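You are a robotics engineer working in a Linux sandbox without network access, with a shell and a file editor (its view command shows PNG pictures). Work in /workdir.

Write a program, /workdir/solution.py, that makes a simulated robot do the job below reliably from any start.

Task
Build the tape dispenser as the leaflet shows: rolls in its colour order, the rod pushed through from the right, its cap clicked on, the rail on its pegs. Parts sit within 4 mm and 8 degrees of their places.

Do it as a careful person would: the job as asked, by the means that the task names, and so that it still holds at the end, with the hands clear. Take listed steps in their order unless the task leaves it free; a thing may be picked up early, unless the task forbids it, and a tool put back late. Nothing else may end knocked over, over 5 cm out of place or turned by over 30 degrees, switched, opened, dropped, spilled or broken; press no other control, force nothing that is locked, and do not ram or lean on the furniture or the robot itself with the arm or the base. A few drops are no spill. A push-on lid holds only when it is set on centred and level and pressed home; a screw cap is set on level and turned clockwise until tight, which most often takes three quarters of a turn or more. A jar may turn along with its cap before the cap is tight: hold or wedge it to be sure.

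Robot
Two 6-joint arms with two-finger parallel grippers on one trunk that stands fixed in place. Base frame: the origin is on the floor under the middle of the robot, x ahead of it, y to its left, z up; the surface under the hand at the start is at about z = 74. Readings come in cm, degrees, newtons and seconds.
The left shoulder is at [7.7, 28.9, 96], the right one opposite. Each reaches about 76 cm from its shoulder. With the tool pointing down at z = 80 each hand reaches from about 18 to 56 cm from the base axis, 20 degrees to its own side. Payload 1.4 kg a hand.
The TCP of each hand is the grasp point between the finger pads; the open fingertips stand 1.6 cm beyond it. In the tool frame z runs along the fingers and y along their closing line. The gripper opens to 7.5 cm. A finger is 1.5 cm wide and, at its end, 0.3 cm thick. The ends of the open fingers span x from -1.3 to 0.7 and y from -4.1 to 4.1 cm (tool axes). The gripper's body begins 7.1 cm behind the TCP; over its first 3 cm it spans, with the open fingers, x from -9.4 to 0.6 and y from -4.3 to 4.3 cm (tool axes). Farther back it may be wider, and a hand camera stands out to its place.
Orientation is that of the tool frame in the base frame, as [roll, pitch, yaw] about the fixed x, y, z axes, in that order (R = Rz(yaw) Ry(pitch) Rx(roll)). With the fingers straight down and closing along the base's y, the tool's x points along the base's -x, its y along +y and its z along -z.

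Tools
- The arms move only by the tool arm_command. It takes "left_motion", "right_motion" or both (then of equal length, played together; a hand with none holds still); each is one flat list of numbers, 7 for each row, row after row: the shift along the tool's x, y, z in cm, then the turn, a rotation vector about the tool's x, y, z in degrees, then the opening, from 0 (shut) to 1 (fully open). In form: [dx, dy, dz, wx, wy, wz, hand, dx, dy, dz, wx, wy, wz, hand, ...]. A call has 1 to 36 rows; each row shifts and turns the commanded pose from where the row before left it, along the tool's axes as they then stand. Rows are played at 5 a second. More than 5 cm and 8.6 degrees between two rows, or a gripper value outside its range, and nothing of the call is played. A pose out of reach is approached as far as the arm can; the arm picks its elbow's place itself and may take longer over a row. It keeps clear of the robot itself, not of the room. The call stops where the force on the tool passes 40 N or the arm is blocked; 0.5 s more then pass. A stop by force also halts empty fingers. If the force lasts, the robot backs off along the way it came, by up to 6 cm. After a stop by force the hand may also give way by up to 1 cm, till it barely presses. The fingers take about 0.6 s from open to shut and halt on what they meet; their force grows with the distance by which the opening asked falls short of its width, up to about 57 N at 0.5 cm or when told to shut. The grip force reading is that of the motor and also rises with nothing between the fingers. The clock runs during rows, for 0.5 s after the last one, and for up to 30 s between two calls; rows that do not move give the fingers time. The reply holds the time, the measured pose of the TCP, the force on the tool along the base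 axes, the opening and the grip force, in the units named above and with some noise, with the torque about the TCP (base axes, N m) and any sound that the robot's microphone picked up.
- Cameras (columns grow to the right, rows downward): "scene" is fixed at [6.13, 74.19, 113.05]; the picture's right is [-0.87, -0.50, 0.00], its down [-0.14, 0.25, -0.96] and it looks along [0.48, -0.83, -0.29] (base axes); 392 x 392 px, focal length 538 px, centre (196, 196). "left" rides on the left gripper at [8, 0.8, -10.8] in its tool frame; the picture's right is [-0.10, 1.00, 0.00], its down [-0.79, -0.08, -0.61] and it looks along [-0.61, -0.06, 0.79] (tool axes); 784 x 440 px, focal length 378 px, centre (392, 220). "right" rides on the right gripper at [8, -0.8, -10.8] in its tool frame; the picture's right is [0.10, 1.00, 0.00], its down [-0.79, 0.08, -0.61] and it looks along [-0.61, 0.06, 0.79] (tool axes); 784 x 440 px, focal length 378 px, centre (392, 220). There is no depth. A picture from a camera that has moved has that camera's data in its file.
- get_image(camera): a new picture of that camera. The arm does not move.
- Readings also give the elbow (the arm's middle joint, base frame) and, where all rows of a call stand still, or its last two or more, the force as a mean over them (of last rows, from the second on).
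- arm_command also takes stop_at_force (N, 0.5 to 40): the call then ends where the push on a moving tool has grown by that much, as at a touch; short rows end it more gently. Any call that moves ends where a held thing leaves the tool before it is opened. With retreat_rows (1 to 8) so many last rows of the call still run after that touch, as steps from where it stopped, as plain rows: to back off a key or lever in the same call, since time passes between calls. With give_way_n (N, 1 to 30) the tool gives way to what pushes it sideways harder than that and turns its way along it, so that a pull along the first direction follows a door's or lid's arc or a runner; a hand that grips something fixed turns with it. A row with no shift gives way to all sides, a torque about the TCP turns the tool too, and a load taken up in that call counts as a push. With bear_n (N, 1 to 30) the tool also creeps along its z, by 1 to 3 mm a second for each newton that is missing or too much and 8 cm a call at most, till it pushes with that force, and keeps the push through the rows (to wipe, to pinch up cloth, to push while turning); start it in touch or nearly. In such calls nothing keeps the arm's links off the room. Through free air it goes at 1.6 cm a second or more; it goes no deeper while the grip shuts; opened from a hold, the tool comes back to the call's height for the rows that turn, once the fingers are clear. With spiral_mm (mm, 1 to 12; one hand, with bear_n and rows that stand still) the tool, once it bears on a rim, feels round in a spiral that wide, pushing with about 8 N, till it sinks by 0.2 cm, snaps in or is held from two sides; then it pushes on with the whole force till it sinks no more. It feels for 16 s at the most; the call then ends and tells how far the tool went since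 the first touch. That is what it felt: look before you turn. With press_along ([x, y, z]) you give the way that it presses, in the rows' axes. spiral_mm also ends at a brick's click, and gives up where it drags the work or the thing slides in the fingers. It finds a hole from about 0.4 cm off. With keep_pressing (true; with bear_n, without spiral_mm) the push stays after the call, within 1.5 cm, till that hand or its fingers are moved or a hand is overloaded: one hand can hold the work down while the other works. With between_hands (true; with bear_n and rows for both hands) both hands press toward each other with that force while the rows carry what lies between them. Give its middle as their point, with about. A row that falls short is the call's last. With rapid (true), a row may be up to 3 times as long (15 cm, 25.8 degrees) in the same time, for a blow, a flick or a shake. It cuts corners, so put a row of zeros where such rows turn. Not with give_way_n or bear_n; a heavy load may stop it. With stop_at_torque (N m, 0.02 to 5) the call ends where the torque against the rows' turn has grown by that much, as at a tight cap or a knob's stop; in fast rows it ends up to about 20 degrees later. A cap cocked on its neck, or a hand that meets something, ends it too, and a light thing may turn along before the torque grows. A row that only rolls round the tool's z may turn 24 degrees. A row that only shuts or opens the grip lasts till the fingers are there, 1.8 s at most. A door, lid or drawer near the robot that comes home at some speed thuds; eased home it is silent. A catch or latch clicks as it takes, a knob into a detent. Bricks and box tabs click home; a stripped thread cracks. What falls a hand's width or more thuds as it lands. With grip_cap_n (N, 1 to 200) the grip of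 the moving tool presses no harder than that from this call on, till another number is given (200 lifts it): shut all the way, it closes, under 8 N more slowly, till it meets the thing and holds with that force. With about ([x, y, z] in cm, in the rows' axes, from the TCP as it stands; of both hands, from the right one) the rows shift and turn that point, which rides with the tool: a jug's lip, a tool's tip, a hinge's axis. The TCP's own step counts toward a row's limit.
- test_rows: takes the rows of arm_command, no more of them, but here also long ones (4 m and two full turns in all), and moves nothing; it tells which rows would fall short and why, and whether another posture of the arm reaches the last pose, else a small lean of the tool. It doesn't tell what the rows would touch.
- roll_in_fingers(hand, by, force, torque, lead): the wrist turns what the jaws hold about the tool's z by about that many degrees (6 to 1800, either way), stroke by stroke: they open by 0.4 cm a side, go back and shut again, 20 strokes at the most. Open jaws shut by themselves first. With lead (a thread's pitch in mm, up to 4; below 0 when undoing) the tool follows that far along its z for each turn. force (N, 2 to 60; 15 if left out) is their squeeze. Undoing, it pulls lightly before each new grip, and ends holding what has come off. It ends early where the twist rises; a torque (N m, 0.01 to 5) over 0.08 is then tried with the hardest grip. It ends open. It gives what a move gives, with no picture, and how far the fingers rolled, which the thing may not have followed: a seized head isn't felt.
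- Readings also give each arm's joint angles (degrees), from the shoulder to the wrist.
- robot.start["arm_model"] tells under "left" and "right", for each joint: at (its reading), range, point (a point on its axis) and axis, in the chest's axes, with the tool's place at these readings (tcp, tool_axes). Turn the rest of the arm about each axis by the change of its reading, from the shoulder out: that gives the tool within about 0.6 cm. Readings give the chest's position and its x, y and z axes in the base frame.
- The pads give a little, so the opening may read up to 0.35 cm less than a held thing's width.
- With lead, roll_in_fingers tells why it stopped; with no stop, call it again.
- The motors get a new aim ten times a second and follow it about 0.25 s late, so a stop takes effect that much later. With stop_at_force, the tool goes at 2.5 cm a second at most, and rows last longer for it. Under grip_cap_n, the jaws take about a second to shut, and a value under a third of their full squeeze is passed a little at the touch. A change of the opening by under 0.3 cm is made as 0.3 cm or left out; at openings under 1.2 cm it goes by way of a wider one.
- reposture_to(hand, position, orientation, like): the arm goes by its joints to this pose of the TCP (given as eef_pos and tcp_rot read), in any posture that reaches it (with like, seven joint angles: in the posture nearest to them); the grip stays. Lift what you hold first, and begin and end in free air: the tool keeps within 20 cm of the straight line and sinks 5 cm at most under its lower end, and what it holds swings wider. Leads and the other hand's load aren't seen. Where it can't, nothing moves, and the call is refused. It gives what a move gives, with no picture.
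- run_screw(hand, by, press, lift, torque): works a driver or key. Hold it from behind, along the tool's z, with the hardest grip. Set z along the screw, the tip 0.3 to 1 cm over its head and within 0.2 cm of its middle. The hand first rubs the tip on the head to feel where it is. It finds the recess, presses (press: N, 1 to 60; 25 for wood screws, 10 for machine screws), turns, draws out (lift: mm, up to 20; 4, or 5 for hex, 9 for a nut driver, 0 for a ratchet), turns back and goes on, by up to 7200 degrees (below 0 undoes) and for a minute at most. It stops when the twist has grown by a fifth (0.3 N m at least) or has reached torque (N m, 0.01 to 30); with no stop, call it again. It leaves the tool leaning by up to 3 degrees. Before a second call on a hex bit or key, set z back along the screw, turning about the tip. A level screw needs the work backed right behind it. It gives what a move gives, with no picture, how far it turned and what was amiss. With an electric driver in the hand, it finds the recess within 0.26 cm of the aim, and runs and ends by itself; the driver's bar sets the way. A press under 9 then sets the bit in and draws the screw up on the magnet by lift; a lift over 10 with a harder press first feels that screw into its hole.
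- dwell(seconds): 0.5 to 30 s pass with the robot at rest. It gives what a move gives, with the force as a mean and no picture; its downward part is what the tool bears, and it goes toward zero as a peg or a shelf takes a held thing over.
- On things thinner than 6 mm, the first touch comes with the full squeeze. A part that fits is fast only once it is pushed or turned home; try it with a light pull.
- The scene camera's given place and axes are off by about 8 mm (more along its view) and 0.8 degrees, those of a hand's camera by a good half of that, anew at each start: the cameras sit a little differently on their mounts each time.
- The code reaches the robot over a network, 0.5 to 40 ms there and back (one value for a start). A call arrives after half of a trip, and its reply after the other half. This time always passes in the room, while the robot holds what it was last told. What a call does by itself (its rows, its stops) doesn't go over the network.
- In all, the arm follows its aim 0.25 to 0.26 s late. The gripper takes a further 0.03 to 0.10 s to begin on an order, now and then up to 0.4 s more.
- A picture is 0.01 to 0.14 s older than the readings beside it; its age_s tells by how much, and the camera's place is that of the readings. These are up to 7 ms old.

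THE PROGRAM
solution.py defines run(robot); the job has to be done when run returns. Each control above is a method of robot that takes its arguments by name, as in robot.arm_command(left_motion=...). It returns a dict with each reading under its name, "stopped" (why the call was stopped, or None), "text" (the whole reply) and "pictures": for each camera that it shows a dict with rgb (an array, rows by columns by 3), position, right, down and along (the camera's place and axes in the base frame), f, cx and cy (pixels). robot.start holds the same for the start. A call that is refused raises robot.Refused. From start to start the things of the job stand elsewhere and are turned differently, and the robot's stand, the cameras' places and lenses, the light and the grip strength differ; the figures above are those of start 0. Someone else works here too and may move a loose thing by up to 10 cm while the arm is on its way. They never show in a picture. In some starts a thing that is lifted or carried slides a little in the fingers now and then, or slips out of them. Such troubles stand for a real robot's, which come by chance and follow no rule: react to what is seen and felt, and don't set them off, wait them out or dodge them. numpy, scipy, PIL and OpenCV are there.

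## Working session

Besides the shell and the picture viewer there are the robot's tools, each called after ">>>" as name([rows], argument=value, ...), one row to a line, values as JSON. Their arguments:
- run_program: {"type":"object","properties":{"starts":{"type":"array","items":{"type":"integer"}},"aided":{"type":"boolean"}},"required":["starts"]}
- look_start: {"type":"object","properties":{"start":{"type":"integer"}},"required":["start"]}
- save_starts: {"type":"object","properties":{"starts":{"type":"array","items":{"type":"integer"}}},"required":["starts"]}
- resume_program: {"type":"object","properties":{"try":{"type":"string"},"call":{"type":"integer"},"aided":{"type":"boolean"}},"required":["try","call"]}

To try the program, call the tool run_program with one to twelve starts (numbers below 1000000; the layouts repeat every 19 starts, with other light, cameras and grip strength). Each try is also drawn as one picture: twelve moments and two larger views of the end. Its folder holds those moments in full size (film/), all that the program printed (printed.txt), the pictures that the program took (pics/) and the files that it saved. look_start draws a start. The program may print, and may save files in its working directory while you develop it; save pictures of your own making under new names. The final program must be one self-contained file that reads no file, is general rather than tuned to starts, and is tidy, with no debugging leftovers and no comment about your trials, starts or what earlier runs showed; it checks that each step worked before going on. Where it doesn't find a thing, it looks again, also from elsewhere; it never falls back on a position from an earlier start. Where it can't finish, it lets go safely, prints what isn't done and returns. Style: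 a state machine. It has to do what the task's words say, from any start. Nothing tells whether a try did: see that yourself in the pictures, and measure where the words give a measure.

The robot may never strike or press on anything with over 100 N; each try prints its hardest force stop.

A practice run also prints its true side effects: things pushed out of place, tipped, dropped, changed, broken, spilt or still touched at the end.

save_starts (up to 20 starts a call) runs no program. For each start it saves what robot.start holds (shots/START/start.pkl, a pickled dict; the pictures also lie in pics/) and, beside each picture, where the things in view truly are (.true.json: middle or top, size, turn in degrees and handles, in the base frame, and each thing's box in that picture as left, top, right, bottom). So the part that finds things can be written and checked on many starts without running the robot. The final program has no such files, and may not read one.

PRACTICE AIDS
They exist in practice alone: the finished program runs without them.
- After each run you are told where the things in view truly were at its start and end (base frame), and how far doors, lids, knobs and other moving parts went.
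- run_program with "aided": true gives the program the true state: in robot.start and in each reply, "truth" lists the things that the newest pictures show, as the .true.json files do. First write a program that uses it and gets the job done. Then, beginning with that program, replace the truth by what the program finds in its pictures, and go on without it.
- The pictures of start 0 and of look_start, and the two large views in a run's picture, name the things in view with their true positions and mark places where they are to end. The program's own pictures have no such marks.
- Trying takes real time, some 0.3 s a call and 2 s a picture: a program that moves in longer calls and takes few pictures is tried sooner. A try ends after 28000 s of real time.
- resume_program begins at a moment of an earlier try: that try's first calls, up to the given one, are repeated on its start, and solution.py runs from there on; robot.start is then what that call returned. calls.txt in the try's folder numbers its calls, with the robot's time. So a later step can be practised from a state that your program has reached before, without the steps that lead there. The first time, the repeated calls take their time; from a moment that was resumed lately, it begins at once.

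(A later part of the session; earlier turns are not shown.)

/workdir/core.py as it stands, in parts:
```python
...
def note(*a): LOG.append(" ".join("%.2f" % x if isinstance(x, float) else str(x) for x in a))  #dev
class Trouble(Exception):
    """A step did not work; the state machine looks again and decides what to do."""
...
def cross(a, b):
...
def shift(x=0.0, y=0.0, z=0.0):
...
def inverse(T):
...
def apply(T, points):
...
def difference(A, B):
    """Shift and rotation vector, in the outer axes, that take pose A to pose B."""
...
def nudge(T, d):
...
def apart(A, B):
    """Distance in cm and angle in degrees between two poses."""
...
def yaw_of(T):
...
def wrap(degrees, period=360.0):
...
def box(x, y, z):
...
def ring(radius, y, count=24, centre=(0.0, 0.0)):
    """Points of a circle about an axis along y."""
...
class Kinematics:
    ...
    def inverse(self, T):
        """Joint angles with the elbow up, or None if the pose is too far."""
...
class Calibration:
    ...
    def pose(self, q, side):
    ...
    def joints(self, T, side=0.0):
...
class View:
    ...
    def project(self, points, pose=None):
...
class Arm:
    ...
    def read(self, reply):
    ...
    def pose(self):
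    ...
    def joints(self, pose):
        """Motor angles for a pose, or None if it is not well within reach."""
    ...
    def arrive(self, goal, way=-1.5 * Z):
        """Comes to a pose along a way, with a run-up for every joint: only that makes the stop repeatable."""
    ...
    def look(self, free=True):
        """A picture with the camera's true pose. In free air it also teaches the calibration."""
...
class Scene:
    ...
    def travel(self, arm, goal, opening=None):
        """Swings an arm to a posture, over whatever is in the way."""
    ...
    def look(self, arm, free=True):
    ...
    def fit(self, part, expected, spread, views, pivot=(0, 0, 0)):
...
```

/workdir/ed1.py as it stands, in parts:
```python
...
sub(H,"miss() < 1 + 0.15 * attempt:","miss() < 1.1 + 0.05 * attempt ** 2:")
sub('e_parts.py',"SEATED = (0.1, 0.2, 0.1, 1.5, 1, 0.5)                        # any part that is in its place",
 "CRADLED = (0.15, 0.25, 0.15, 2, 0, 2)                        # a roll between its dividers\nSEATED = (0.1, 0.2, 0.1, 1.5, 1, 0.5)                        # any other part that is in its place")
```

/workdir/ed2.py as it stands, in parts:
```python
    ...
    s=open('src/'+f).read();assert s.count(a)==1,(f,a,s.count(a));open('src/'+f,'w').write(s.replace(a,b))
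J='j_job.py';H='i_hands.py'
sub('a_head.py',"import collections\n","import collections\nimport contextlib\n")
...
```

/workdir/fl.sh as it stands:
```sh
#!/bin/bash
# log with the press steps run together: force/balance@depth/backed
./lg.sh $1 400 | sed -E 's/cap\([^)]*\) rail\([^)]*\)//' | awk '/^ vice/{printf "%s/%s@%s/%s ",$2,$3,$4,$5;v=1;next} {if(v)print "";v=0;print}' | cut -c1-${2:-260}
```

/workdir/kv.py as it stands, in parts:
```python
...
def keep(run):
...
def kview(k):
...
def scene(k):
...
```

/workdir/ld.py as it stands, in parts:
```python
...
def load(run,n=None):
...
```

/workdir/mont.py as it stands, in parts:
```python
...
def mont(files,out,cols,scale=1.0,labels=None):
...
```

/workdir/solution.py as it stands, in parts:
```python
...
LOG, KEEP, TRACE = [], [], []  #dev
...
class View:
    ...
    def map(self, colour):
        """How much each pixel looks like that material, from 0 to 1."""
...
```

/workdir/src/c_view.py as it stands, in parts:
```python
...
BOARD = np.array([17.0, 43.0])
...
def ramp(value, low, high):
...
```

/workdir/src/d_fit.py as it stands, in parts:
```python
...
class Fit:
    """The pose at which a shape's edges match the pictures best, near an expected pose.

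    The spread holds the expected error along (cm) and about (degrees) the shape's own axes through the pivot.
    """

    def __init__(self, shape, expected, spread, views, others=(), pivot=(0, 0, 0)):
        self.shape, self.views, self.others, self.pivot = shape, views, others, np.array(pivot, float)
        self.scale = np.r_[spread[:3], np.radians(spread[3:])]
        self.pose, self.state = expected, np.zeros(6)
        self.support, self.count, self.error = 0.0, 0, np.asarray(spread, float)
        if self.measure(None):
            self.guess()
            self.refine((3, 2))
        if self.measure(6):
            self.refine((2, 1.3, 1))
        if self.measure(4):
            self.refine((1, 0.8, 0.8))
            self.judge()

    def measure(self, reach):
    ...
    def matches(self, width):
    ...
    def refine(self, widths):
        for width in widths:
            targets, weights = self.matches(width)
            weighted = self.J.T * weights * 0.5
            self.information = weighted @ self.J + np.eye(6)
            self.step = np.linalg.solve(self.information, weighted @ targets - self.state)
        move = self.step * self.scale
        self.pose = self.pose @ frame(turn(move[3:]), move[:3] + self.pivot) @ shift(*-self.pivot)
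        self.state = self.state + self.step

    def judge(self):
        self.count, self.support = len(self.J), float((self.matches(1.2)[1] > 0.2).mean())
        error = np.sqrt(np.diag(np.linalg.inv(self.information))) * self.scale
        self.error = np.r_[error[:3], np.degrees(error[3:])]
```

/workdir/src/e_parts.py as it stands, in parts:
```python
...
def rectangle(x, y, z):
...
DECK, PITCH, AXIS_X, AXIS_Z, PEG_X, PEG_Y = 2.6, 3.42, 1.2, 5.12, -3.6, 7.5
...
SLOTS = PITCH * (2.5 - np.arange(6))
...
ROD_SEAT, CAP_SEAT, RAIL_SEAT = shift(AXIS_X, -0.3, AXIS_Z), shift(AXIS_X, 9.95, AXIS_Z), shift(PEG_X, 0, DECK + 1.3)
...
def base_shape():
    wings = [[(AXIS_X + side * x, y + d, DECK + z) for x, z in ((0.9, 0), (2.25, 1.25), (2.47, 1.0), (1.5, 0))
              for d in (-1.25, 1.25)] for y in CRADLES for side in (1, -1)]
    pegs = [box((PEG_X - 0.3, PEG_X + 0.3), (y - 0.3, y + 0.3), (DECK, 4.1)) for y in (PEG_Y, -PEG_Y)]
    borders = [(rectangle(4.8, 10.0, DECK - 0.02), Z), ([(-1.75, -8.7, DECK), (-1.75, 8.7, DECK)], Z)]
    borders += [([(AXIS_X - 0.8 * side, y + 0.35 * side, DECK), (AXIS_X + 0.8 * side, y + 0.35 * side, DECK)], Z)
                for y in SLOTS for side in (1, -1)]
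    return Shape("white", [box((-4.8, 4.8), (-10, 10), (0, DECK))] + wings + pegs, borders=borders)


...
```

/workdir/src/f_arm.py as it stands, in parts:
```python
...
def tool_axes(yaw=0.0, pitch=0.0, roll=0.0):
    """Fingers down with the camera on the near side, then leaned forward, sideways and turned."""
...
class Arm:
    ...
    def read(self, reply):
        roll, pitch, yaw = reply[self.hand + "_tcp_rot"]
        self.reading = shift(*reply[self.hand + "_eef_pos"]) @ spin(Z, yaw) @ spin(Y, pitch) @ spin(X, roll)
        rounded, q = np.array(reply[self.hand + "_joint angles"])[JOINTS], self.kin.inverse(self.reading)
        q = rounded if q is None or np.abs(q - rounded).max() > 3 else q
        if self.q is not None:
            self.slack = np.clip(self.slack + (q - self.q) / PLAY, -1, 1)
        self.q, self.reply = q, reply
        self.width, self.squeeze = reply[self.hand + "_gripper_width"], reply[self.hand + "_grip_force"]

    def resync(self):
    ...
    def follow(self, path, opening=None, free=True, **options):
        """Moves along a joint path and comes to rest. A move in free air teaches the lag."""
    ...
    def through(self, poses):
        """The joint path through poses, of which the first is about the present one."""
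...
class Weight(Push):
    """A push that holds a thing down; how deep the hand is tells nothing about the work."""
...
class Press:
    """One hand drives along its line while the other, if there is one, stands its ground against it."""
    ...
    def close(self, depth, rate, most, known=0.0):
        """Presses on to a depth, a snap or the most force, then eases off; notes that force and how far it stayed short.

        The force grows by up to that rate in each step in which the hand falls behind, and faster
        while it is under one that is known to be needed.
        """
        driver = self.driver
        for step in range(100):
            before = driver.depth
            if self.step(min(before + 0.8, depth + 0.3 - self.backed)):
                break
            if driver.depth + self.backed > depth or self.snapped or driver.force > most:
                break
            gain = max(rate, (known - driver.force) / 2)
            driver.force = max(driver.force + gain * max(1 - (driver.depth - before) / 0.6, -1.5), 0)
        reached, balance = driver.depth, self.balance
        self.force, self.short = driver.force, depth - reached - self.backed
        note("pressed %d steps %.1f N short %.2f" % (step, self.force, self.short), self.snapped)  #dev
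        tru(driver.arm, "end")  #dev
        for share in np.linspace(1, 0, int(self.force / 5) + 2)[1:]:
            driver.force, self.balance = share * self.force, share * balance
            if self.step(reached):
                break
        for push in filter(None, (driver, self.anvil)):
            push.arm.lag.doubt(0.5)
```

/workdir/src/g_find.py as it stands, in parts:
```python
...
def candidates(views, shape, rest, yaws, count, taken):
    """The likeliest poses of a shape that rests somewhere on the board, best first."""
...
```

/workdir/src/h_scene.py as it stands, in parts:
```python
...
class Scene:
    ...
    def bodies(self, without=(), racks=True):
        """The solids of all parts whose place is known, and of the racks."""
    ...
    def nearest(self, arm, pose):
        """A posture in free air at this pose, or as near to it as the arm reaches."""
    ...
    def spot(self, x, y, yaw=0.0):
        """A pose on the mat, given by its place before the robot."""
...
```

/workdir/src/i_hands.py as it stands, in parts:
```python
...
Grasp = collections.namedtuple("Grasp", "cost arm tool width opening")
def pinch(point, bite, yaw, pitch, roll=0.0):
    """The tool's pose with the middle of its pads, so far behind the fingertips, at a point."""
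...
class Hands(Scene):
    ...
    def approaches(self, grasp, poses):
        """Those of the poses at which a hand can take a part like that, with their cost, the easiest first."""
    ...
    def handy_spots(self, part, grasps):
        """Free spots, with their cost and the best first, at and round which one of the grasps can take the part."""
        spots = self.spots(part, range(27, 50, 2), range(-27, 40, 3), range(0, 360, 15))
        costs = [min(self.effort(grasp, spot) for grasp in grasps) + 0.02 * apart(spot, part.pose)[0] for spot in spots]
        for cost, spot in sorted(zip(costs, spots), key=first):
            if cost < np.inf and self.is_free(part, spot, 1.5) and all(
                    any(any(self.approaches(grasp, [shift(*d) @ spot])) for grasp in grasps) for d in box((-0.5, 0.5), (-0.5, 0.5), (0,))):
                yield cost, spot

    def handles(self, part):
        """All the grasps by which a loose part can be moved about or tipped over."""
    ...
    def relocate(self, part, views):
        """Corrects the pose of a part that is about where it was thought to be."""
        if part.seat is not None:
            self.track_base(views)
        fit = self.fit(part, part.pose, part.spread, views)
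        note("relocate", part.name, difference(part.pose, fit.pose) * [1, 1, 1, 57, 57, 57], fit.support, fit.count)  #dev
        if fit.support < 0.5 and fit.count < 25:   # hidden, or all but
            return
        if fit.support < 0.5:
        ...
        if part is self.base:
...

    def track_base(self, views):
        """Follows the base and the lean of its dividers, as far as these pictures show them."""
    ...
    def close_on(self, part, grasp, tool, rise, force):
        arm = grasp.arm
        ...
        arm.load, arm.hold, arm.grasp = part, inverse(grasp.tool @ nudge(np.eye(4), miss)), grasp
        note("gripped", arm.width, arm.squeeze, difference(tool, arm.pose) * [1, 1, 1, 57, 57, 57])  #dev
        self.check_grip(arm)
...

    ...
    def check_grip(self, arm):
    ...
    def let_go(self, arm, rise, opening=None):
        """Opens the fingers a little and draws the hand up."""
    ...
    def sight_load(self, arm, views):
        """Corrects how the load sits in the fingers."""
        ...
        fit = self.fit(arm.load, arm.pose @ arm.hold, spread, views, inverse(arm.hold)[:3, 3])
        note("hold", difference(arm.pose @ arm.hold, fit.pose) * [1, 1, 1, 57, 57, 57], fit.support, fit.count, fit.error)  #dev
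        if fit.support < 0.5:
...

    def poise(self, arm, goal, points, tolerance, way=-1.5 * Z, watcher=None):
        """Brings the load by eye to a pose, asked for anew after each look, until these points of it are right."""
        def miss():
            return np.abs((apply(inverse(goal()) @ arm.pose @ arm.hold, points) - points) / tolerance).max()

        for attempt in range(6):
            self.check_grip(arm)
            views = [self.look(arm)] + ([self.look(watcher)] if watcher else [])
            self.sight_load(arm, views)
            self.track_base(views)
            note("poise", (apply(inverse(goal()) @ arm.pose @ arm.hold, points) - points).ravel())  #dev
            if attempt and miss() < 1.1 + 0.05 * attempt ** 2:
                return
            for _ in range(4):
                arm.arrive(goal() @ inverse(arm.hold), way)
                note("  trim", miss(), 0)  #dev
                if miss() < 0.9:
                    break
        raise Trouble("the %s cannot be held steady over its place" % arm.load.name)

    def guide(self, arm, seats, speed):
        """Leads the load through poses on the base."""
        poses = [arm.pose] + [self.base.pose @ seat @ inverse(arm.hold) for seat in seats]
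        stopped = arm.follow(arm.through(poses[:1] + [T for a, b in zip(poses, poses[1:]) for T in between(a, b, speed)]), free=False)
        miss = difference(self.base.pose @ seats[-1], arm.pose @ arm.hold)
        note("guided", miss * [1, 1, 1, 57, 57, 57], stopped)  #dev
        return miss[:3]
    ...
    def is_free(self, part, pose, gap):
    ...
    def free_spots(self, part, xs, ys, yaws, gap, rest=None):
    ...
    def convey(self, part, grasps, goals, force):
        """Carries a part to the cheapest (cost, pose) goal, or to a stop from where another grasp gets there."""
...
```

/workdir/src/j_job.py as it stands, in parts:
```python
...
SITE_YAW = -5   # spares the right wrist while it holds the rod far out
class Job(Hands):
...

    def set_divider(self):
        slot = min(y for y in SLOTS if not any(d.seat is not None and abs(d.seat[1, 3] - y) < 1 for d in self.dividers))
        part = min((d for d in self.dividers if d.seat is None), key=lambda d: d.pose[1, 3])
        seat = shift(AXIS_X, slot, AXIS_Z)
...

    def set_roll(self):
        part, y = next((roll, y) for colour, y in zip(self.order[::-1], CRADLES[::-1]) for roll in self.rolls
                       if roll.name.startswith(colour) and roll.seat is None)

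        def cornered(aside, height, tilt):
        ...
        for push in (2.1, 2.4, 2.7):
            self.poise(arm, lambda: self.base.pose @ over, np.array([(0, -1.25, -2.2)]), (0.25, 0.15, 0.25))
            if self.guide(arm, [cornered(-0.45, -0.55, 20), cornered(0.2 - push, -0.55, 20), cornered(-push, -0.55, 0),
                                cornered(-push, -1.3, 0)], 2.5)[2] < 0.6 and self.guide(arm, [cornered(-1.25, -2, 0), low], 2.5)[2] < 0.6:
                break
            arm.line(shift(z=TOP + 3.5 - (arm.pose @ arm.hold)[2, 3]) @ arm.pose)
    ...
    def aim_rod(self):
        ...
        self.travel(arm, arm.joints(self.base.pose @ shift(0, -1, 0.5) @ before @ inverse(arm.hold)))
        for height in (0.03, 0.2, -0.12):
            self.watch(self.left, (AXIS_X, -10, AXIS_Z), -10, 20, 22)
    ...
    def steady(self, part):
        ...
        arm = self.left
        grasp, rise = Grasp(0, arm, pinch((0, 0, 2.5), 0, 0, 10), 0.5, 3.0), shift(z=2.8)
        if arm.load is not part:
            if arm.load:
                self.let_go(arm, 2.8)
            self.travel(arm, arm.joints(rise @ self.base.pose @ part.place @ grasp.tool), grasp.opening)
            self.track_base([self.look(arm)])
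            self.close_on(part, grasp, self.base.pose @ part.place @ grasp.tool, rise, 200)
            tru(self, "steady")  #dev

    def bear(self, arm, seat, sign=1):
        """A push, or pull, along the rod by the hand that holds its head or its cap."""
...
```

```bash
cd /workdir && cat > ed3.py <<'EOF'
def sub(f,a,b):
    s=open('src/'+f).read();assert s.count(a)==1,(f,a,s.count(a));open('src/'+f,'w').write(s.replace(a,b))
J='j_job.py';H='i_hands.py'
sub('e_parts.py',"""    borders = [(rectangle(4.8, 10.0, DECK - 0.02), Z), ([(-1.75, -8.7, DECK), (-1.75, 8.7, DECK)], Z)]
""","""    borders = [(rectangle(4.8, 10.0, DECK - 0.02), Z), ([(-1.75, -8.7, DECK), (-1.75, 8.7, DECK)], Z),
               ([(-4.8, 10, 0.02), (-4.8, -10, 0.02)], -X)]
""")
s=open('src/'+H).read()
a=s.index('    def poise(');b=s.index('    def guide')
s=s[:a]+'''    def poise(self, arm, goal, points, tolerance, way=-1.5 * Z, watcher=None):
        """Brings the load by eye to a pose, asked for anew after each look, until these points of it are right.

        Later corrections go only half the way, so that the hand does not chase the scatter of its looks.
        """
        def miss(aim):
            return np.abs((apply(inverse(aim) @ arm.pose @ arm.hold, points) - points) / tolerance).max()

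        for attempt in range(6):
            self.check_grip(arm)
            views = [self.look(arm)] + ([self.look(watcher)] if watcher else [])
            self.sight_load(arm, views)
            self.track_base(views)
            note("poise", (apply(inverse(goal()) @ arm.pose @ arm.hold, points) - points).ravel())  #dev
            if attempt and miss(goal()) < 1.1 + 0.07 * attempt ** 2:
                return
            aim = nudge(goal(), difference(goal(), arm.load.pose) * (0.5 if attempt > 1 else 0))
            for _ in range(4):
                arm.arrive(aim @ inverse(arm.hold), way)
                note("  trim", miss(aim), 0)  #dev
                if miss(aim) < 0.9:
                    break
        raise Trouble("the %s cannot be held steady over its place" % arm.load.name)

'''+s[b:]
open('src/'+H,'w').write(s)
sub(J,'''        grasp, rise = Grasp(0, arm, pinch((0, 0, 2.5), 0, 0, 10), 0.5, 3.0), shift(z=2.8)
        if arm.load is not part:
            if arm.load:
                self.let_go(arm, 2.8)
            self.travel(arm, arm.joints(rise @ self.base.pose @ part.place @ grasp.tool), grasp.opening)
            self.track_base([self.look(arm)])
            self.close_on(part, grasp, self.base.pose @ part.place @ grasp.tool, rise, 200)
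''','''        grasp = Grasp(0, arm, pinch((0, 0, 2.5), 0, 0, 10), 0.5, 3.0)
        if arm.load is not part:
            if arm.load:
                self.let_go(arm, 2.8)
            self.travel(arm, arm.joints(self.base.pose @ shift(z=2.8) @ part.place @ grasp.tool), grasp.opening)
            self.track_base([self.look(arm)])
            upright = self.base.pose @ part.place
            lean = (apply(part.pose, 4.5 * Z) - apply(upright, 4.5 * Z))[:2]
            self.close_on(part, grasp, upright @ grasp.tool, shift(*lean, 2.8), 200)
''')
EOF
python3 ed3.py; ./fl.sh 060_start46 250 | sed -n '/== aim_rod/,/== home_rod/p' | grep -v '^look' | cut -c1-200 | head -70
```

```text
== aim_rod call 299 t 628.20
hold [.02 .09 -.02 -.25 .03 .55] .84 307 [.01 .04 .01 .08 0. .08]
track [-0. -.05 .15] .96 23 5.3/1.00 5.2/1.00 .0/1.00 4.9/.90 3.2/.87 5.6/.84
poise [-.12 -1. .1 .09 -.99 .28]
t(1.62) t(1.08) t(.76) look 71 right True [.03 -.11 0. ] 642.20
hold [.01 -.01 -.02 -.13 .01 -.04] .81 306 [.02 .04 .01 .09 0. .08]
track [-.01 -.06 .21] .96 23 5.2/.99 5.2/1.00 .0/1.00 4.9/.92 3.2/.77 5.6/.83
poise [.06 -.07 .07 .03 -.07 .06]
track [-0. -.04 .06] .93 14 5.1/1.00 5.0/.97 -.4/.00 5.2/1.00 3.3/.83 5.6/.85
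at grasp [.03 -.05 .15 .11 -.13 .12]
gripped .41 51.80 [.04 -.05 .1 .1 -.13 .05]
.0/4.0@-20.13/.00 .1/4.0@-19.59/.00 .3/4.0@-19.26/.00 1.0/4.0@-19.23/.00 2.3/4.0@-19.21/.00 3.7/4.0@-19.19/.00 5.1/4.0@-19.19/.00 
pressed 6 steps 5.1 N short .69 False
2.5/2.0@-19.21/.00 .0/.0@-19.29/.00 
track [.01 -.05 -.02] .91 53 4.1/.88 4.9/1.00 .0/.00 3.6/.89 2.9/.80 -.6/.95
rod at [-1.62 -19.05 .18 -.11 -.58 .29]
guided [.11 -.11 .12 .08 -.28 -.02] None
hold [-.03 .01 -.12 -.66 .06 .16] .77 300 [.02 .04 .01 .08 0. .08]
track [.01 -0. .06] 1.00 38 3.9/1.00 4.8/.95 -.6/1.00 4.4/.92 2.7/.82 -.4/.91
poise [.07 -.11 -.32 .09 -.11 -.14]
t(1.64) t(.54) look 78 right True [-.01 -.04 .02] 671.30
hold [-0. -0. -.01 -.03 0. .04] .73 300 [.02 .04 .01 .09 0. .08]
track [-0. 0. -.01] 1.00 38 3.9/1.00 4.9/.95 -.6/.92 4.4/.94 2.7/.79 -.4/.90
poise [-.07 -.01 .09 .03 -.01 .09]
track [-.02 .01 -.11] .96 24 4.0/.99 4.7/1.00 .0/.00 4.6/1.00 2.8/.84 -1.1/1.00
at grasp [-.02 .06 .16 .2 -.08 .02]
gripped .41 52.50 [-.06 .09 -.17 .01 -.07 -.16]
.0/4.0@-20.13/.00 .3/4.0@-19.48/.00 .2/4.0@-18.92/.00 .3/4.0@-18.60/.00 1.0/4.0@-18.59/.00 2.4/4.0@-18.59/.00 3.8/4.0@-18.58/.00 5.2/4.0@-18.54/.00 
pressed 7 steps 5.2 N short .04 False
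2.6/2.0@-18.52/.00 .0/.0@-18.51/.00 
track [-.01 -0. -.01] .93 58 .1/1.00 4.4/1.00 .0/.00 3.7/1.00 2.8/.85 -.7/.98
rod at [-1.64 -18.45 .18 -.42 .16 -.11]
== push_rod call 352 t 689.60
.0/4.0@-18.48/.00 1.4/4.0@-18.49/.00 2.8/4.0@-18.46/.00 4.2/4.0@-18.42/.00 5.5/4.0@-18.35/.00 6.8/4.0@-18.09/.00 7.6/4.0@-17.62/.00 7.8/4.0@-17.17/.00 
pressed 7 steps 7.8 N short -.08 False
3.9/2.0@-17.14/.00 .0/.0@-17.19/.00 
track [0. 0. .01] 1.00 47 .1/.96 4.4/1.00 .0/.00 3.8/1.00 2.7/.85 -1.2/.99
rod at [-1.54 -17.1 -.28 -.35 .12 .01]
== push_rod call 364 t 701.40
.0/4.0@-17.10/.00 3.5/4.0@-17.07/.00 5.3/4.0@-16.84/.00 6.1/4.0@-16.58/.00 6.9/4.0@-16.27/.00 7.6/4.0@-15.91/.00 8.1/4.0@-15.42/.00 8.4/4.0@-14.38/.00 7.3/4.0@-13.37/.00 
pressed 8 steps 7.3 N short -.46 False
3.6/2.0@-13.33/.00 .0/.0@-13.35/.00 
track [0. .01 .02] .98 55 -9.4/.98 -5.4/.97 .0/.00 -3.5/.62 -5.3/.94 -.9/.91
rod at [-1.32 -13.42 -.15 -.24 .58 -.35]
== push_rod call 377 t 714.10
track [-.02 .01 .06] 1.00 18 -9.1/.96 -5.3/.98 -.2/.88 -2.6/.97 -4.9/.75 -.1/.95
at grasp [.12 -.21 1.24 -.34 -.27 -.09]
TROUBLE push_rod the fingers did not get round the divider
== recover call 385 t 725.20
== survey call 385 t 725.20
relocate base [.04 -0. 0. 0. 0. .22] 1.00 466
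relocate cap [-.01 -0. .02 0. 0. .4 ] .99 169
relocate rail [.01 .01 0. 0. 0. .08] .96 234
== push_rod call 397 t 757.60
track [-.06 .02 -.07] 1.00 16 -6.4/1.00 -5.1/.98 -.3/1.00 -2.1/1.00 -4.9/.78 -.0/.90
at grasp [-.03 .05 .2 -.11 -.04 .08]
gripped .41 52.20 [-.13 .14 .01 -.01 .04 .02]
.0/4.0@-13.78/.00 5.8/4.0@-13.77/.00 7.0/4.0@-13.54/.00 7.8/4.0@-12.80/.00 7.4/4.0@-11.85/.00 6.6/4.0@-10.76/.00 5.4/4.0@-10.26/.00 
pressed 6 steps 5.4 N short -.15 False
2.7/2.0@-10.23/.00 .0/.0@-10.31/.00 
track [-.05 0. -.22] .96 77 -.2/.98 -8.5/1.00 -1.0/.45 -2.5/.90 -5.0/.88 -.1/.85
rod at [-1.02 -10.27 -.33 -.4 .52 .15]
== push_rod call 413 t 779.10
track [-.01 -.01 .11] 1.00 38 -.1/.99 -8.2/1.00 .2/.95 -1.8/1.00 -4.9/.67 .4/.98
at grasp [.02 -.06 .06 .05 .03 .08]
gripped .41 52.20 [.06 .02 .01 .42 -.21 .23]
.0/4.0@-10.43/.00 4.7/4.0@-10.46/.00 6.1/4.0@-10.42/.00 7.4/4.0@-10.25/.00 8.4/4.0@-9.85/.00 8.8/4.0@-9.20/.00 8.7/4.0@-8.61/.00 8.7/4.0@-7.55/.00 7.6/4.0@-6.69/.00 
pressed 8 steps 7.6 N short -.30 False
3.8/2.0@-6.64/.00 .0/.0@-6.67/.00 
track [.01 -.02 -.09] .96 115 -.1/.89 .3/1.00 -5.8/.95 -5.6/.94 -9.5/.74 -.6/.94
```

```bash
cd /workdir && cat > t63.py <<'EOF'
import sys,re
from kv import *
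ims=[];lab=[]
for d in sorted(glob.glob('runs/060_*'))+glob.glob('runs/058*'):
    K=pickle.load(open(d+'/keep.pkl','rb'));L=open(d+'/log.txt').read().split('\n')
    a=[i for i,l in enumerate(L) if l.startswith('== aim_rod')][0]
    p=[i for i,l in enumerate(L) if l.startswith('pressed') and i>a][0]
    before=[int(l.split()[1]) for l in L[a:p] if l.startswith('look') and 'right' in l][-1]
    aft=[int(l.split()[1]) for l in L[p:] if l.startswith('look') and 'right' in l][0]
    for i in (before,aft):
        k=K[i];S=scene(K[i+1]);v=kview(k)
        D=min(S.dividers,key=lambda x:x.pose[1,3])
        c=v.project(apply(D.pose,[(0,-0.25,0)]))[0]
        M=np.array([[6,0,130-6*c[0]+2.5],[0,6,130-6*c[1]+2.5]])
        im=cv2.warpAffine(v.raw.astype(np.uint8),M,(260,260),flags=cv2.INTER_CUBIC)
        ims.append(Image.fromarray(im));lab.append('%s %s'%(d[-2:],L[p].split()[-2] if i==aft else 'poised'))
mont(ims,'v/a.png',6,1,lab)
EOF
python3 t63.py
```

```text
(no output)
```

View /workdir/v/a.png

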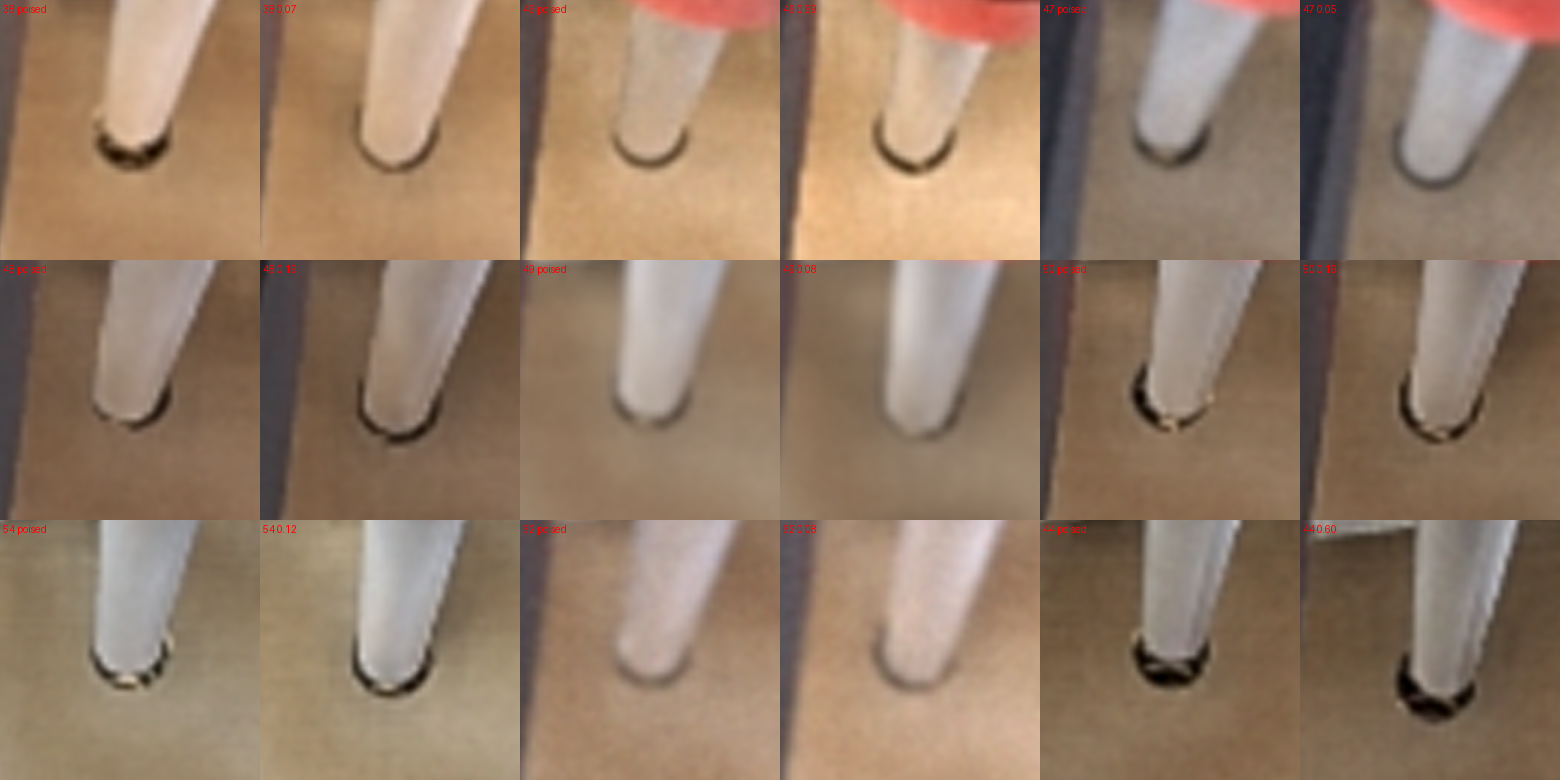

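```bash
cd /workdir && sed -i 's/for height in (0.03, 0.2, -0.12):/for height in (0, 0.18, -0.18):/' src/j_job.py && python3 build.py final && cp solution.py final_try.py && wc solution.py && python3 - <<'EOF'
import ast,re,collections
s=open('/workdir/final_try.py').read();t=ast.parse(s)
words=collections.Counter(re.findall(r'[A-Za-z_]\w*',s))
for n in ast.walk(t):
    if isinstance(n,(ast.FunctionDef,ast.ClassDef)) and words[n.name]<2 and not n.name.startswith('__'): print('unused def',n.name)
    if isinstance(n,ast.Name) and isinstance(n.ctx,ast.Store) and words[n.id]<2: print('unused name',n.id,n.lineno)
    if isinstance(n,ast.Attribute) and isinstance(n.ctx,ast.Store):
        if not any(isinstance(m,ast.Attribute) and m.attr==n.attr and isinstance(m.ctx,ast.Load) for m in ast.walk(t)): print('unread attr',n.attr,n.lineno)
for f in ast.walk(t):
    if isinstance(f,ast.FunctionDef):
        loads={m.id for m in ast.walk(f) if isinstance(m,ast.Name) and isinstance(m.ctx,ast.Load)}
        st={m.id for m in ast.walk(f) if isinstance(m,ast.Name) and isinstance(m.ctx,ast.Store)}|{a.arg for a in f.args.args}
        for x in st-loads-{'_','self'}: print('unused local',f.name,x)
print(max(map(len,s.split('\n'))),sum(len(l)>130 for l in s.split('\n')),re.findall(r'\b(?:note|tru|LOG|KEEP|TRACE|checkpoint|open)\(',s))
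EOF
cat src/b_kin.py
```

```text
  2194  13824 110090 solution.py
unread attr error 736
unread attr error 672
unread attr squeeze 950
unused local candidates score
unused local close step
unused local guide stopped
145 12 []
# ---------------------------------------------------------------- arm model

JOINTS = [0, 1, 3, 4, 5, 6]


class Kinematics:
    """The arm as its motors know it, in the robot's base frame; angles in degrees."""

    def __init__(self, start, hand):
        model = start["arm_model"][hand]
        chest = frame(square_up(np.array(start["chest axes"]).T), start["chest position"])
        self.at = np.array(model["at"], float)[JOINTS]
        self.limits = np.array(model["range"], float)[JOINTS]
        self.points = apply(chest, model["point"])[JOINTS]
        self.axes = np.array([unit(chest[:3, :3] @ model["axis"][j]) for j in JOINTS])
        self.tool = chest @ frame(square_up(np.array(model["tool_axes"]).T), model["tcp"])
        point, axis = self.points[5], self.axes[5]
        self.wrist = point + axis * ((self.points[4] - point) @ axis)
        self.wrist_in_tool = apply(inverse(self.tool), self.wrist)

    def chain(self, q):
        """The tool's pose and a point and the axis of every joint."""
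        R, t, points, axes = EYE, np.zeros(3), [], []
        for point, axis, angle in zip(self.points, self.axes, np.radians(q - self.at)):
            points.append(R @ point + t)
            axes.append(R @ axis)
            R = R @ turn(axis * angle)
            t = points[-1] - R @ point
        return frame(R, t) @ self.tool, np.array(points), np.array(axes)

    def forward(self, q):
        return self.chain(q)[0]

    def jacobian(self, q):
        """Tool shift (cm) and turn (radians) for each degree of each joint."""
        T, points, axes = self.chain(q)
        return np.radians(np.vstack([np.cross(axes, T[:3, 3] - points).T, axes.T]))

    def inverse(self, T):
        """Joint angles with the elbow up, or None if the pose is too far."""
        p, (up, pitch, _, _, sway, roll) = self.points, self.axes
        wrist = apply(T, self.wrist_in_tool)
        swing = angle_about(up, self.wrist - p[0], wrist - p[0])
        back = turn(-up * swing)
        wrist = p[0] + back @ (wrist - p[0])
        D = back @ T[:3, :3] @ self.tool[:3, :3].T
        side = pitch @ cross(sway, roll)
        lean = (np.arcsin(np.clip(pitch @ D @ roll, -1, 1)) - np.arcsin(pitch @ roll)) * np.sign(side)
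        leaned = turn(sway * lean)
        total = angle_about(pitch, leaned @ roll, D @ roll)
        pitched = turn(pitch * total)
        twist = angle_about(roll, sway, (pitched @ leaned).T @ D @ sway)
        reach = wrist - pitched @ (self.wrist - p[3]) - p[1]
        upper, fore = p[2] - p[1], p[3] - p[2]
        bend = (reach @ reach - upper @ upper - fore @ fore) / (2 * np.linalg.norm(upper) * np.linalg.norm(fore))
        if abs(bend) > 1:
            return None
        rest = angle_about(pitch, upper, fore)
        elbow = np.sign(rest) * np.arccos(bend) - rest
        shoulder = angle_about(pitch, upper + turn(pitch * elbow) @ fore, reach)
        q = self.at + np.degrees([swing, shoulder, elbow, total - shoulder - elbow, lean, twist])
        middle = self.limits.mean(1)
        return middle + wrap(q - middle)


class Calibration:
    """Where the hand truly is for given motor angles, learnt from the camera's fixes on the board.

    Its unknowns are the joints' zero errors, their sag under gravity, their play and the
    board's place. What they leave unexplained at the newest fix is applied near that fix.
    """

    MEAN = np.array([0] * 6 + [0.0, 0.3, 0.4, 0.3, 0.3, 0.0] + [0.18, 0, 0, 0, 0.04, 0.04] + [0] * 4, float)
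    SPREAD = np.array([0.7, 1, 2, 2.5, 2.5, 4] + [0.01, 0.3, 0.4, 0.4, 0.4, 0.01] + [0.06, 0.02, 0.02, 0.02, 0.05, 0.05]
                      + [1.5, 1.5, 0.3, 2])
    NOISE = np.array([0.12, 0.12, 0.1, 0.005, 0.005, 0.004])

    def __init__(self, kinematics, board):
        self.kin = kinematics
        self.value = self.MEAN.copy()
        self.value[18:21] = board
        self.cov = np.diag(self.SPREAD ** 2)
        self.anchor, self.rest = None, np.zeros(6)

    def gravity(self, q):
        T, points, axes = self.kin.chain(q)
        centres = [points[1:3].mean(0), points[2:4].mean(0), points[4], points[5] + 5 * T[:3, 2]]
        torque = np.zeros(6)
        for centre, mass, last in zip(centres, (1.0, 0.8, 0.5, 0.9), (1, 2, 3, 5)):
            arm = centre - points[:last + 1]
            torque[:last + 1] += 0.0981 * mass * (arm[:, 0] * axes[:last + 1, 1] - arm[:, 1] * axes[:last + 1, 0])
        return (torque - [0, 6, 4.7, 0.4, 0, 0]) * [1, 0.2, 1, 1, 1, 1]

    @staticmethod
    def board(value):
        return flat(value[18], value[19], value[21], value[20])

    @property
    def robot(self):
        """The robot's base frame in the board's frame."""
        return inverse(self.board(self.value))

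    @staticmethod
    def offsets(value, gravity, side):
        return value[:6] + value[6:12] * gravity - value[12:18] * side

    def modelled(self, q, side, value=None, gravity=None):
        value = self.value if value is None else value
        gravity = self.gravity(q) if gravity is None else gravity
        return inverse(self.board(value)) @ self.kin.forward(q + self.offsets(value, gravity, side))

    def local(self, T):
        if self.anchor is None:
            return np.zeros(6)
        far, angle = apart(self.anchor, T)
        return self.rest * np.exp(-(far / 20) ** 2 - (angle / 60) ** 2)

    def pose(self, q, side):
        T = self.modelled(q, side)
        return nudge(T, self.local(T))

    def joints(self, T, side=0.0):
        q = self.kin.inverse(self.board(self.value) @ nudge(T, -self.local(T)))
        return None if q is None else q - self.offsets(self.value, self.gravity(q), side)

    def linear(self, q, side):
        gravity = self.gravity(q)
        T = self.modelled(q, side, self.value, gravity)
        steps = np.eye(len(self.value)) * 0.01
        return T, np.array([difference(T, self.modelled(q, side, self.value + s, gravity)) for s in steps]).T / 0.01

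    def misfit(self, q, side, poses):
        """Squared Mahalanobis distance of each of these true poses from the expected one."""
        T, H = self.linear(q, side)
        weight = np.linalg.inv(H @ self.cov @ H.T + np.diag((1.5 * self.NOISE) ** 2))
        errors = np.array([difference(T, P) for P in poses])
        return np.einsum("ni,ij,nj->n", errors, weight, errors)

    def learn(self, q, side, true):
        before = self.value.copy()
        for _ in range(2):
            T, H = self.linear(q, side)
            gain = self.cov @ H.T @ np.linalg.inv(H @ self.cov @ H.T + np.diag(self.NOISE ** 2))
            self.value = before + gain @ (difference(T, true) + H @ (self.value - before))
        self.cov = self.cov - gain @ H @ self.cov
        self.cov = (self.cov + self.cov.T) / 2

    def pin(self, q, side, true):
        self.anchor, self.rest = true, difference(self.modelled(q, side), true)
```

```bash
cd /workdir && cat > ed4.py <<'EOF'
def sub(f,a,b):
    s=open('src/'+f).read();assert s.count(a)==1,(f,a,s.count(a));open('src/'+f,'w').write(s.replace(a,b))
J='j_job.py';H='i_hands.py';F='d_fit.py';A='f_arm.py'
sub(F,"self.support, self.count, self.error = 0.0, 0, np.asarray(spread, float)","self.support, self.count = 0.0, 0")
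sub(F,"            self.judge()\n","            self.count, self.support = len(self.J), float((self.matches(1.2)[1] > 0.2).mean())\n")
sub(F,'''            self.information = weighted @ self.J + np.eye(6)
            self.step = np.linalg.solve(self.information, weighted @ targets - self.state)
''','''            self.step = np.linalg.solve(weighted @ self.J + np.eye(6), weighted @ targets - self.state)
''')
s=open('src/'+F).read();open('src/'+F,'w').write(s[:s.index('    def judge')]+'\n')
sub(F,"""    The spread holds the expected error along (cm) and about (degrees) the shape's own axes through the pivot.
""","""    The spread holds the expected error along (cm) and about (degrees) the shape's own axes through the pivot.
    Of the `count` edge points in sight, `support` is the share that the pictures bear out.
""")
sub(H,"fit.support, fit.count, fit.error)","fit.support, fit.count)")
sub(H,"arm.width, arm.squeeze,","arm.width, arm.reply[arm.hand + '_grip_force'],")
sub(A,'''        self.q, self.reply = q, reply
        self.width, self.squeeze = reply[self.hand + "_gripper_width"], reply[self.hand + "_grip_force"]
''','''        self.q, self.reply, self.width = q, reply, reply[self.hand + "_gripper_width"]
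''')
sub(H,"        stopped = arm.follow(arm.through(poses[:1]","        arm.follow(arm.through(poses[:1]")
sub(H,'''        """Leads the load through poses on the base."""''','''        """Leads the load through poses on the base, and tells by how much it misses the last."""''')
sub(H,"miss * [1, 1, 1, 57, 57, 57], stopped)","miss * [1, 1, 1, 57, 57, 57])")
sub(A,"for step in range(100):","for _ in range(100):")
sub(A,'% (step, self.force','% (_, self.force')
EOF
python3 ed4.py; grep -n -v '#dev$' src/*.py | awk -F: '{l=$0; sub(/^[^:]*:[^:]*:/,"",l); if(length(l)>126) print $1":"$2": "l}'
```

```text
src/c_view.py:65:         return (1 - ramp(np.abs(wrap(self.hue - low - half)), half - 3, half + 3)) * ramp(self.chroma, 0.8 * chroma, 1.2 * chroma)
src/d_fit.py:36:             self.borders = np.vstack([self.borders, np.stack([points, directions, np.cross(normals, directions), normals], 1)])
src/e_parts.py:79: CAP = Shape("red", [np.vstack([drum(1.2, -1.1, 0.95), ring(1.05, 1.1)])], outlined=[0], borders=bores(0.5, 1.1, [-1, -1]), spacing=0.1)
src/g_find.py:27:         xs, ys, zs = (np.linspace(a, b, 2 * int(np.clip((b - a) / 0.7, 1, max(2, min((b - a) / 1.5, 7)))) + 1)[1::2] for a, b in zip(low, high))
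src/h_scene.py:28:         self.dividers = [Part("divider", DIVIDER, DIVIDER_RESTS, [spin(Z, 180)], rack=(3.2, 0.9, 0.95), laid=2) for _ in SLOTS]
src/h_scene.py:169:             for guess in candidates(views, shape, rest, yaws, (2 if unusual else 6) + 2 * len(missing), self.bodies(racks=False)):
src/i_hands.py:42:             options = [(cost + grasp.cost, pose, grasp) for grasp in grasps for cost, pose in self.approaches(grasp, part.alike())]
src/i_hands.py:48:             self.convey(part, self.handles(part), list(itertools.islice(self.handy_spots(part, grasps), 30 + 170 * part.round)), 15)
src/i_hands.py:57:                     any(any(self.approaches(grasp, [shift(*d) @ spot])) for grasp in grasps) for d in box((-0.5, 0.5), (-0.5, 0.5), (0,))):
src/i_hands.py:67:             across = [grasp for y in CRADLES[1:4] for grasp in either_way(abs(y) / 3, (AXIS_X, y, DECK + 0.45), 90, (0, 20, 35), 4.94, 6.6)]
src/i_hands.py:231:             poses = [frame(turn(np.radians(s * angle) * Z) @ turn(s * tilt) @ start[:3, :3], start[:3, 3] + s * way + height * Z)
src/i_hands.py:244:         return [pose for pose in poses if (np.abs(apply(pose, part.shape.points)[:, :2]) < BOARD + 0.5 - 4 * part.round).all()]
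src/i_hands.py:269:             for pose in self.free_spots(part, range(28 + 3 * part.round, 46, 3), range(-30, 32, 4), range(0, 360, 30), 1.2, lie):
src/i_hands.py:301:         part.pose, part.spread = goal, min(part.rests[::-1], key=lambda rest: np.linalg.norm(np.abs(rest[0][2]) - np.abs(goal[2])))[2]
src/j_job.py:50:                     pose = shift(self.spot(x, 0)[0, 3], y * arm.side, 20 + 4 * bool(arm.load)) @ tool_axes(yaw * arm.side, pitch)
src/j_job.py:94:         return ((x - 32) / 4) ** 2 + ((y - 2.5) / 2.5) ** 2 + ((yaw_of(pose) - SITE_YAW) / 3) ** 2 + (2.5 - room) ** 3 + 1.5 * blocked
src/j_job.py:106:             goals = [(0.03 * sum(apart(pose, self.rail.pose) * np.array([1, 0.1])) + 0.1 * max(pose[0, 3] - site[0, 3], 0), pose)
src/j_job.py:143:         grasps = [Grasp(abs(pitch - 8) / 30, self.right, pinch((0, 0, 1.35), 0, 0, pitch), 2.5, 4.2) for pitch in (-5, 8, 20, 35)]
src/j_job.py:151:                                 cornered(-push, -1.3, 0)], 2.5)[2] < 0.6 and self.guide(arm, [cornered(-1.25, -2, 0), low], 2.5)[2] < 0.6:
src/j_job.py:186:                        np.array([(0, 10.7, 0), (0, -9.7, 0)]), np.array([(0.12, 0.4, 0.12), (0.3, 0.4, 0.3)]), 1.5 * Y, self.left)
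src/j_job.py:229:         press = Press(self.bear(self.right, shift(z=height) @ ROD_SEAT, sign), Weight(self.left, self.left.pose, self.left.hold[:3, 3], down), 4)
src/j_job.py:302:             self.poise(arm, lambda: self.base.pose @ before @ aside @ self.rod_end(), np.array([(0, -1.1, 0)]), (0.08, 0.3, 0.08), -1.5 * Y)
src/j_job.py:336:         self.poise(arm, lambda: self.base.pose @ over, box((0,), (-PEG_Y, PEG_Y), (-1.3,)), (0.08, 0.08, 0.25), watcher=watcher)
```

```bash
cd /workdir && cat > ed5.py <<'EOF'
def sub(f,a,b):
    s=open('src/'+f).read();assert s.count(a)==1,(f,a,s.count(a));open('src/'+f,'w').write(s.replace(a,b))
J='j_job.py';H='i_hands.py';F='d_fit.py';A='f_arm.py'
sub('c_view.py',"""        return (1 - ramp(np.abs(wrap(self.hue - low - half)), half - 3, half + 3)) * ramp(self.chroma, 0.8 * chroma, 1.2 * chroma)
""","""        outside = ramp(np.abs(wrap(self.hue - low - half)), half - 3, half + 3)
        return (1 - outside) * ramp(self.chroma, 0.8 * chroma, 1.2 * chroma)
""")
sub(F,"""            self.borders = np.vstack([self.borders, np.stack([points, directions, np.cross(normals, directions), normals], 1)])
""","""            rows = np.stack([points, directions, np.cross(normals, directions), normals], 1)
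            self.borders = np.vstack([self.borders, rows])
""")
sub('e_parts.py',"ring(1.05, 1.1)])], outlined=[0], borders","ring(1.05, 1.1)])],\n            outlined=[0], borders")
sub('g_find.py',"""        xs, ys, zs = (np.linspace(a, b, 2 * int(np.clip((b - a) / 0.7, 1, max(2, min((b - a) / 1.5, 7)))) + 1)[1::2] for a, b in zip(low, high))
""","""        counts = np.clip((high - low) / 0.7, 1, np.clip((high - low) / 1.5, 2, 7)).astype(int)
        xs, ys, zs = (np.linspace(a, b, 2 * count + 1)[1::2] for a, b, count in zip(low, high, counts))
""")
sub('h_scene.py',"laid=2) for _ in SLOTS]","laid=2)\n                         for _ in SLOTS]")
sub('h_scene.py',"""            for guess in candidates(views, shape, rest, yaws, (2 if unusual else 6) + 2 * len(missing), self.bodies(racks=False)):
""","""            count = (2 if unusual else 6) + 2 * len(missing)
            for guess in candidates(views, shape, rest, yaws, count, self.bodies(racks=False)):
""")
sub(H,"pose, grasp) for grasp in grasps for cost, pose in","pose, grasp)\n                       for grasp in grasps for cost, pose in")
sub(H,"""            self.convey(part, self.handles(part), list(itertools.islice(self.handy_spots(part, grasps), 30 + 170 * part.round)), 15)
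""","""            spots = itertools.islice(self.handy_spots(part, grasps), 200 if part.round else 30)
            self.convey(part, self.handles(part), list(spots), 15)
""")
sub(H,"""            if cost < np.inf and self.is_free(part, spot, 1.5) and all(
                    any(any(self.approaches(grasp, [shift(*d) @ spot])) for grasp in grasps) for d in box((-0.5, 0.5), (-0.5, 0.5), (0,))):
""","""            about = [shift(*way) @ spot for way in box((-0.5, 0.5), (-0.5, 0.5), (0,))]
            if cost < np.inf and self.is_free(part, spot, 1.5) and all(
                    any(any(self.approaches(grasp, [pose])) for grasp in grasps) for pose in about):
""")
sub(H,"CRADLES[1:4] for grasp in either_way","CRADLES[1:4]\n                      for grasp in either_way")
sub(H,"@ start[:3, :3], start[:3, 3] + s * way + height * Z)\n                     for s","@ start[:3, :3],\n                           start[:3, 3] + s * way + height * Z) for s")
sub(H,"""        return [pose for pose in poses if (np.abs(apply(pose, part.shape.points)[:, :2]) < BOARD + 0.5 - 4 * part.round).all()]
""","""        bounds = BOARD + 0.5 - 4 * part.round
        return [pose for pose in poses if (np.abs(apply(pose, part.shape.points)[:, :2]) < bounds).all()]
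""")
sub(H,"""            for pose in self.free_spots(part, range(28 + 3 * part.round, 46, 3), range(-30, 32, 4), range(0, 360, 30), 1.2, lie):
""","""            xs = range(31 if part.round else 28, 46, 3)
            for pose in self.free_spots(part, xs, range(-30, 32, 4), range(0, 360, 30), 1.2, lie):
""")
sub(H,"""        part.pose, part.spread = goal, min(part.rests[::-1], key=lambda rest: np.linalg.norm(np.abs(rest[0][2]) - np.abs(goal[2])))[2]
""","""        _, _, part.spread = min(part.rests[::-1], key=lambda rest: np.linalg.norm(np.abs(rest[0][2]) - np.abs(goal[2])))
        part.pose = goal
""")
sub(J,"""                    pose = shift(self.spot(x, 0)[0, 3], y * arm.side, 20 + 4 * bool(arm.load)) @ tool_axes(yaw * arm.side, pitch)
                    with contextlib.suppress(Trouble):
                        self.travel(arm, self.nearest(arm, pose), None if arm.load else 0)
""","""                    point = shift(self.spot(x, 0)[0, 3], y * arm.side, 24 if arm.load else 20)
                    with contextlib.suppress(Trouble):
                        self.travel(arm, self.nearest(arm, point @ tool_axes(yaw * arm.side, pitch)), None if arm.load else 0)
""")
sub(J,"""        return ((x - 32) / 4) ** 2 + ((y - 2.5) / 2.5) ** 2 + ((yaw_of(pose) - SITE_YAW) / 3) ** 2 + (2.5 - room) ** 3 + 1.5 * blocked
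""","""        awkward = ((x - 32) / 4) ** 2 + ((y - 2.5) / 2.5) ** 2 + ((yaw_of(pose) - SITE_YAW) / 3) ** 2
        return awkward + (2.5 - room) ** 3 + 1.5 * blocked
""")
sub(J,"goals = [(0.03 * sum(apart(pose, self.rail.pose) * np.array([1, 0.1])) + 0.1","goals = [(np.dot(apart(pose, self.rail.pose), (0.03, 0.003)) + 0.1")
sub(J,"2.5, 4.2) for pitch in (-5, 8, 20, 35)]","2.5, 4.2)\n                  for pitch in (-5, 8, 20, 35)]")
sub(J,"""            if self.guide(arm, [cornered(-0.45, -0.55, 20), cornered(0.2 - push, -0.55, 20), cornered(-push, -0.55, 0),
                                cornered(-push, -1.3, 0)], 2.5)[2] < 0.6 and self.guide(arm, [cornered(-1.25, -2, 0), low], 2.5)[2] < 0.6:
""","""            opening = [cornered(-0.45, -0.55, 20), cornered(0.2 - push, -0.55, 20),
                       cornered(-push, -0.55, 0), cornered(-push, -1.3, 0)]
            if self.guide(arm, opening, 2.5)[2] < 0.6 and self.guide(arm, [cornered(-1.25, -2, 0), low], 2.5)[2] < 0.6:
""")
sub(J,"""    def set_roll(self):
""","""    def set_roll(self):
        \"\"\"Opens the gap between two loose dividers with a corner of the next roll, and lowers it into its cradle.\"\"\"
""")
sub(J,"""    def set_divider(self):
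""","""    def set_divider(self):
        \"\"\"Stands the nearest divider in the rightmost free slot.\"\"\"
""")
sub(J,"np.array([(0, 10.7, 0), (0, -9.7, 0)]), np.array([(0.12, 0.4, 0.12), (0.3, 0.4, 0.3)]), 1.5 * Y","[(0, 10.7, 0), (0, -9.7, 0)], [(0.12, 0.4, 0.12), (0.3, 0.4, 0.3)], 1.5 * Y")
sub(J,"np.array([(0, -1.1, 0)]), (0.08, 0.3, 0.08), -1.5 * Y)","[(0, -1.1, 0)],\n                       (0.08, 0.3, 0.08), -1.5 * Y)")
sub(J,"np.array([(0, -1.25, -2.2)])","[(0, -1.25, -2.2)]")
sub(J,"""        press = Press(self.bear(self.right, shift(z=height) @ ROD_SEAT, sign), Weight(self.left, self.left.pose, self.left.hold[:3, 3], down), 4)
""","""        weight = Weight(self.left, self.left.pose, self.left.hold[:3, 3], down)
        press = Press(self.bear(self.right, shift(z=height) @ ROD_SEAT, sign), weight, 4)
""")
sub(J,"""        self.poise(arm, lambda: self.base.pose @ over, box((0,), (-PEG_Y, PEG_Y), (-1.3,)), (0.08, 0.08, 0.25), watcher=watcher)
""","""        holes = box((0,), (-PEG_Y, PEG_Y), (-1.3,))
        self.poise(arm, lambda: self.base.pose @ over, holes, (0.08, 0.08, 0.25), watcher=watcher)
""")
EOF
python3 ed5.py && python3 build.py xdev.py && python3 t49.py 060_start49 060_start54 && python3 build.py xdev.py
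```

```text
060_start49 12 19s [] [('purple', '0.75', '0.75'), ('divider', '0.79', '0.75'), ('divider', '0.76', '0.75'), ('yellow', '0.73', '0.64'), ('divider', '0.78', '0.64'), ('divider', '0.76', '0.64')]
060_start54 12 17s [] [('divider', '0.78', '0.75'), ('divider', '0.77', '0.75'), ('divider', '0.75', '0.75')]
```

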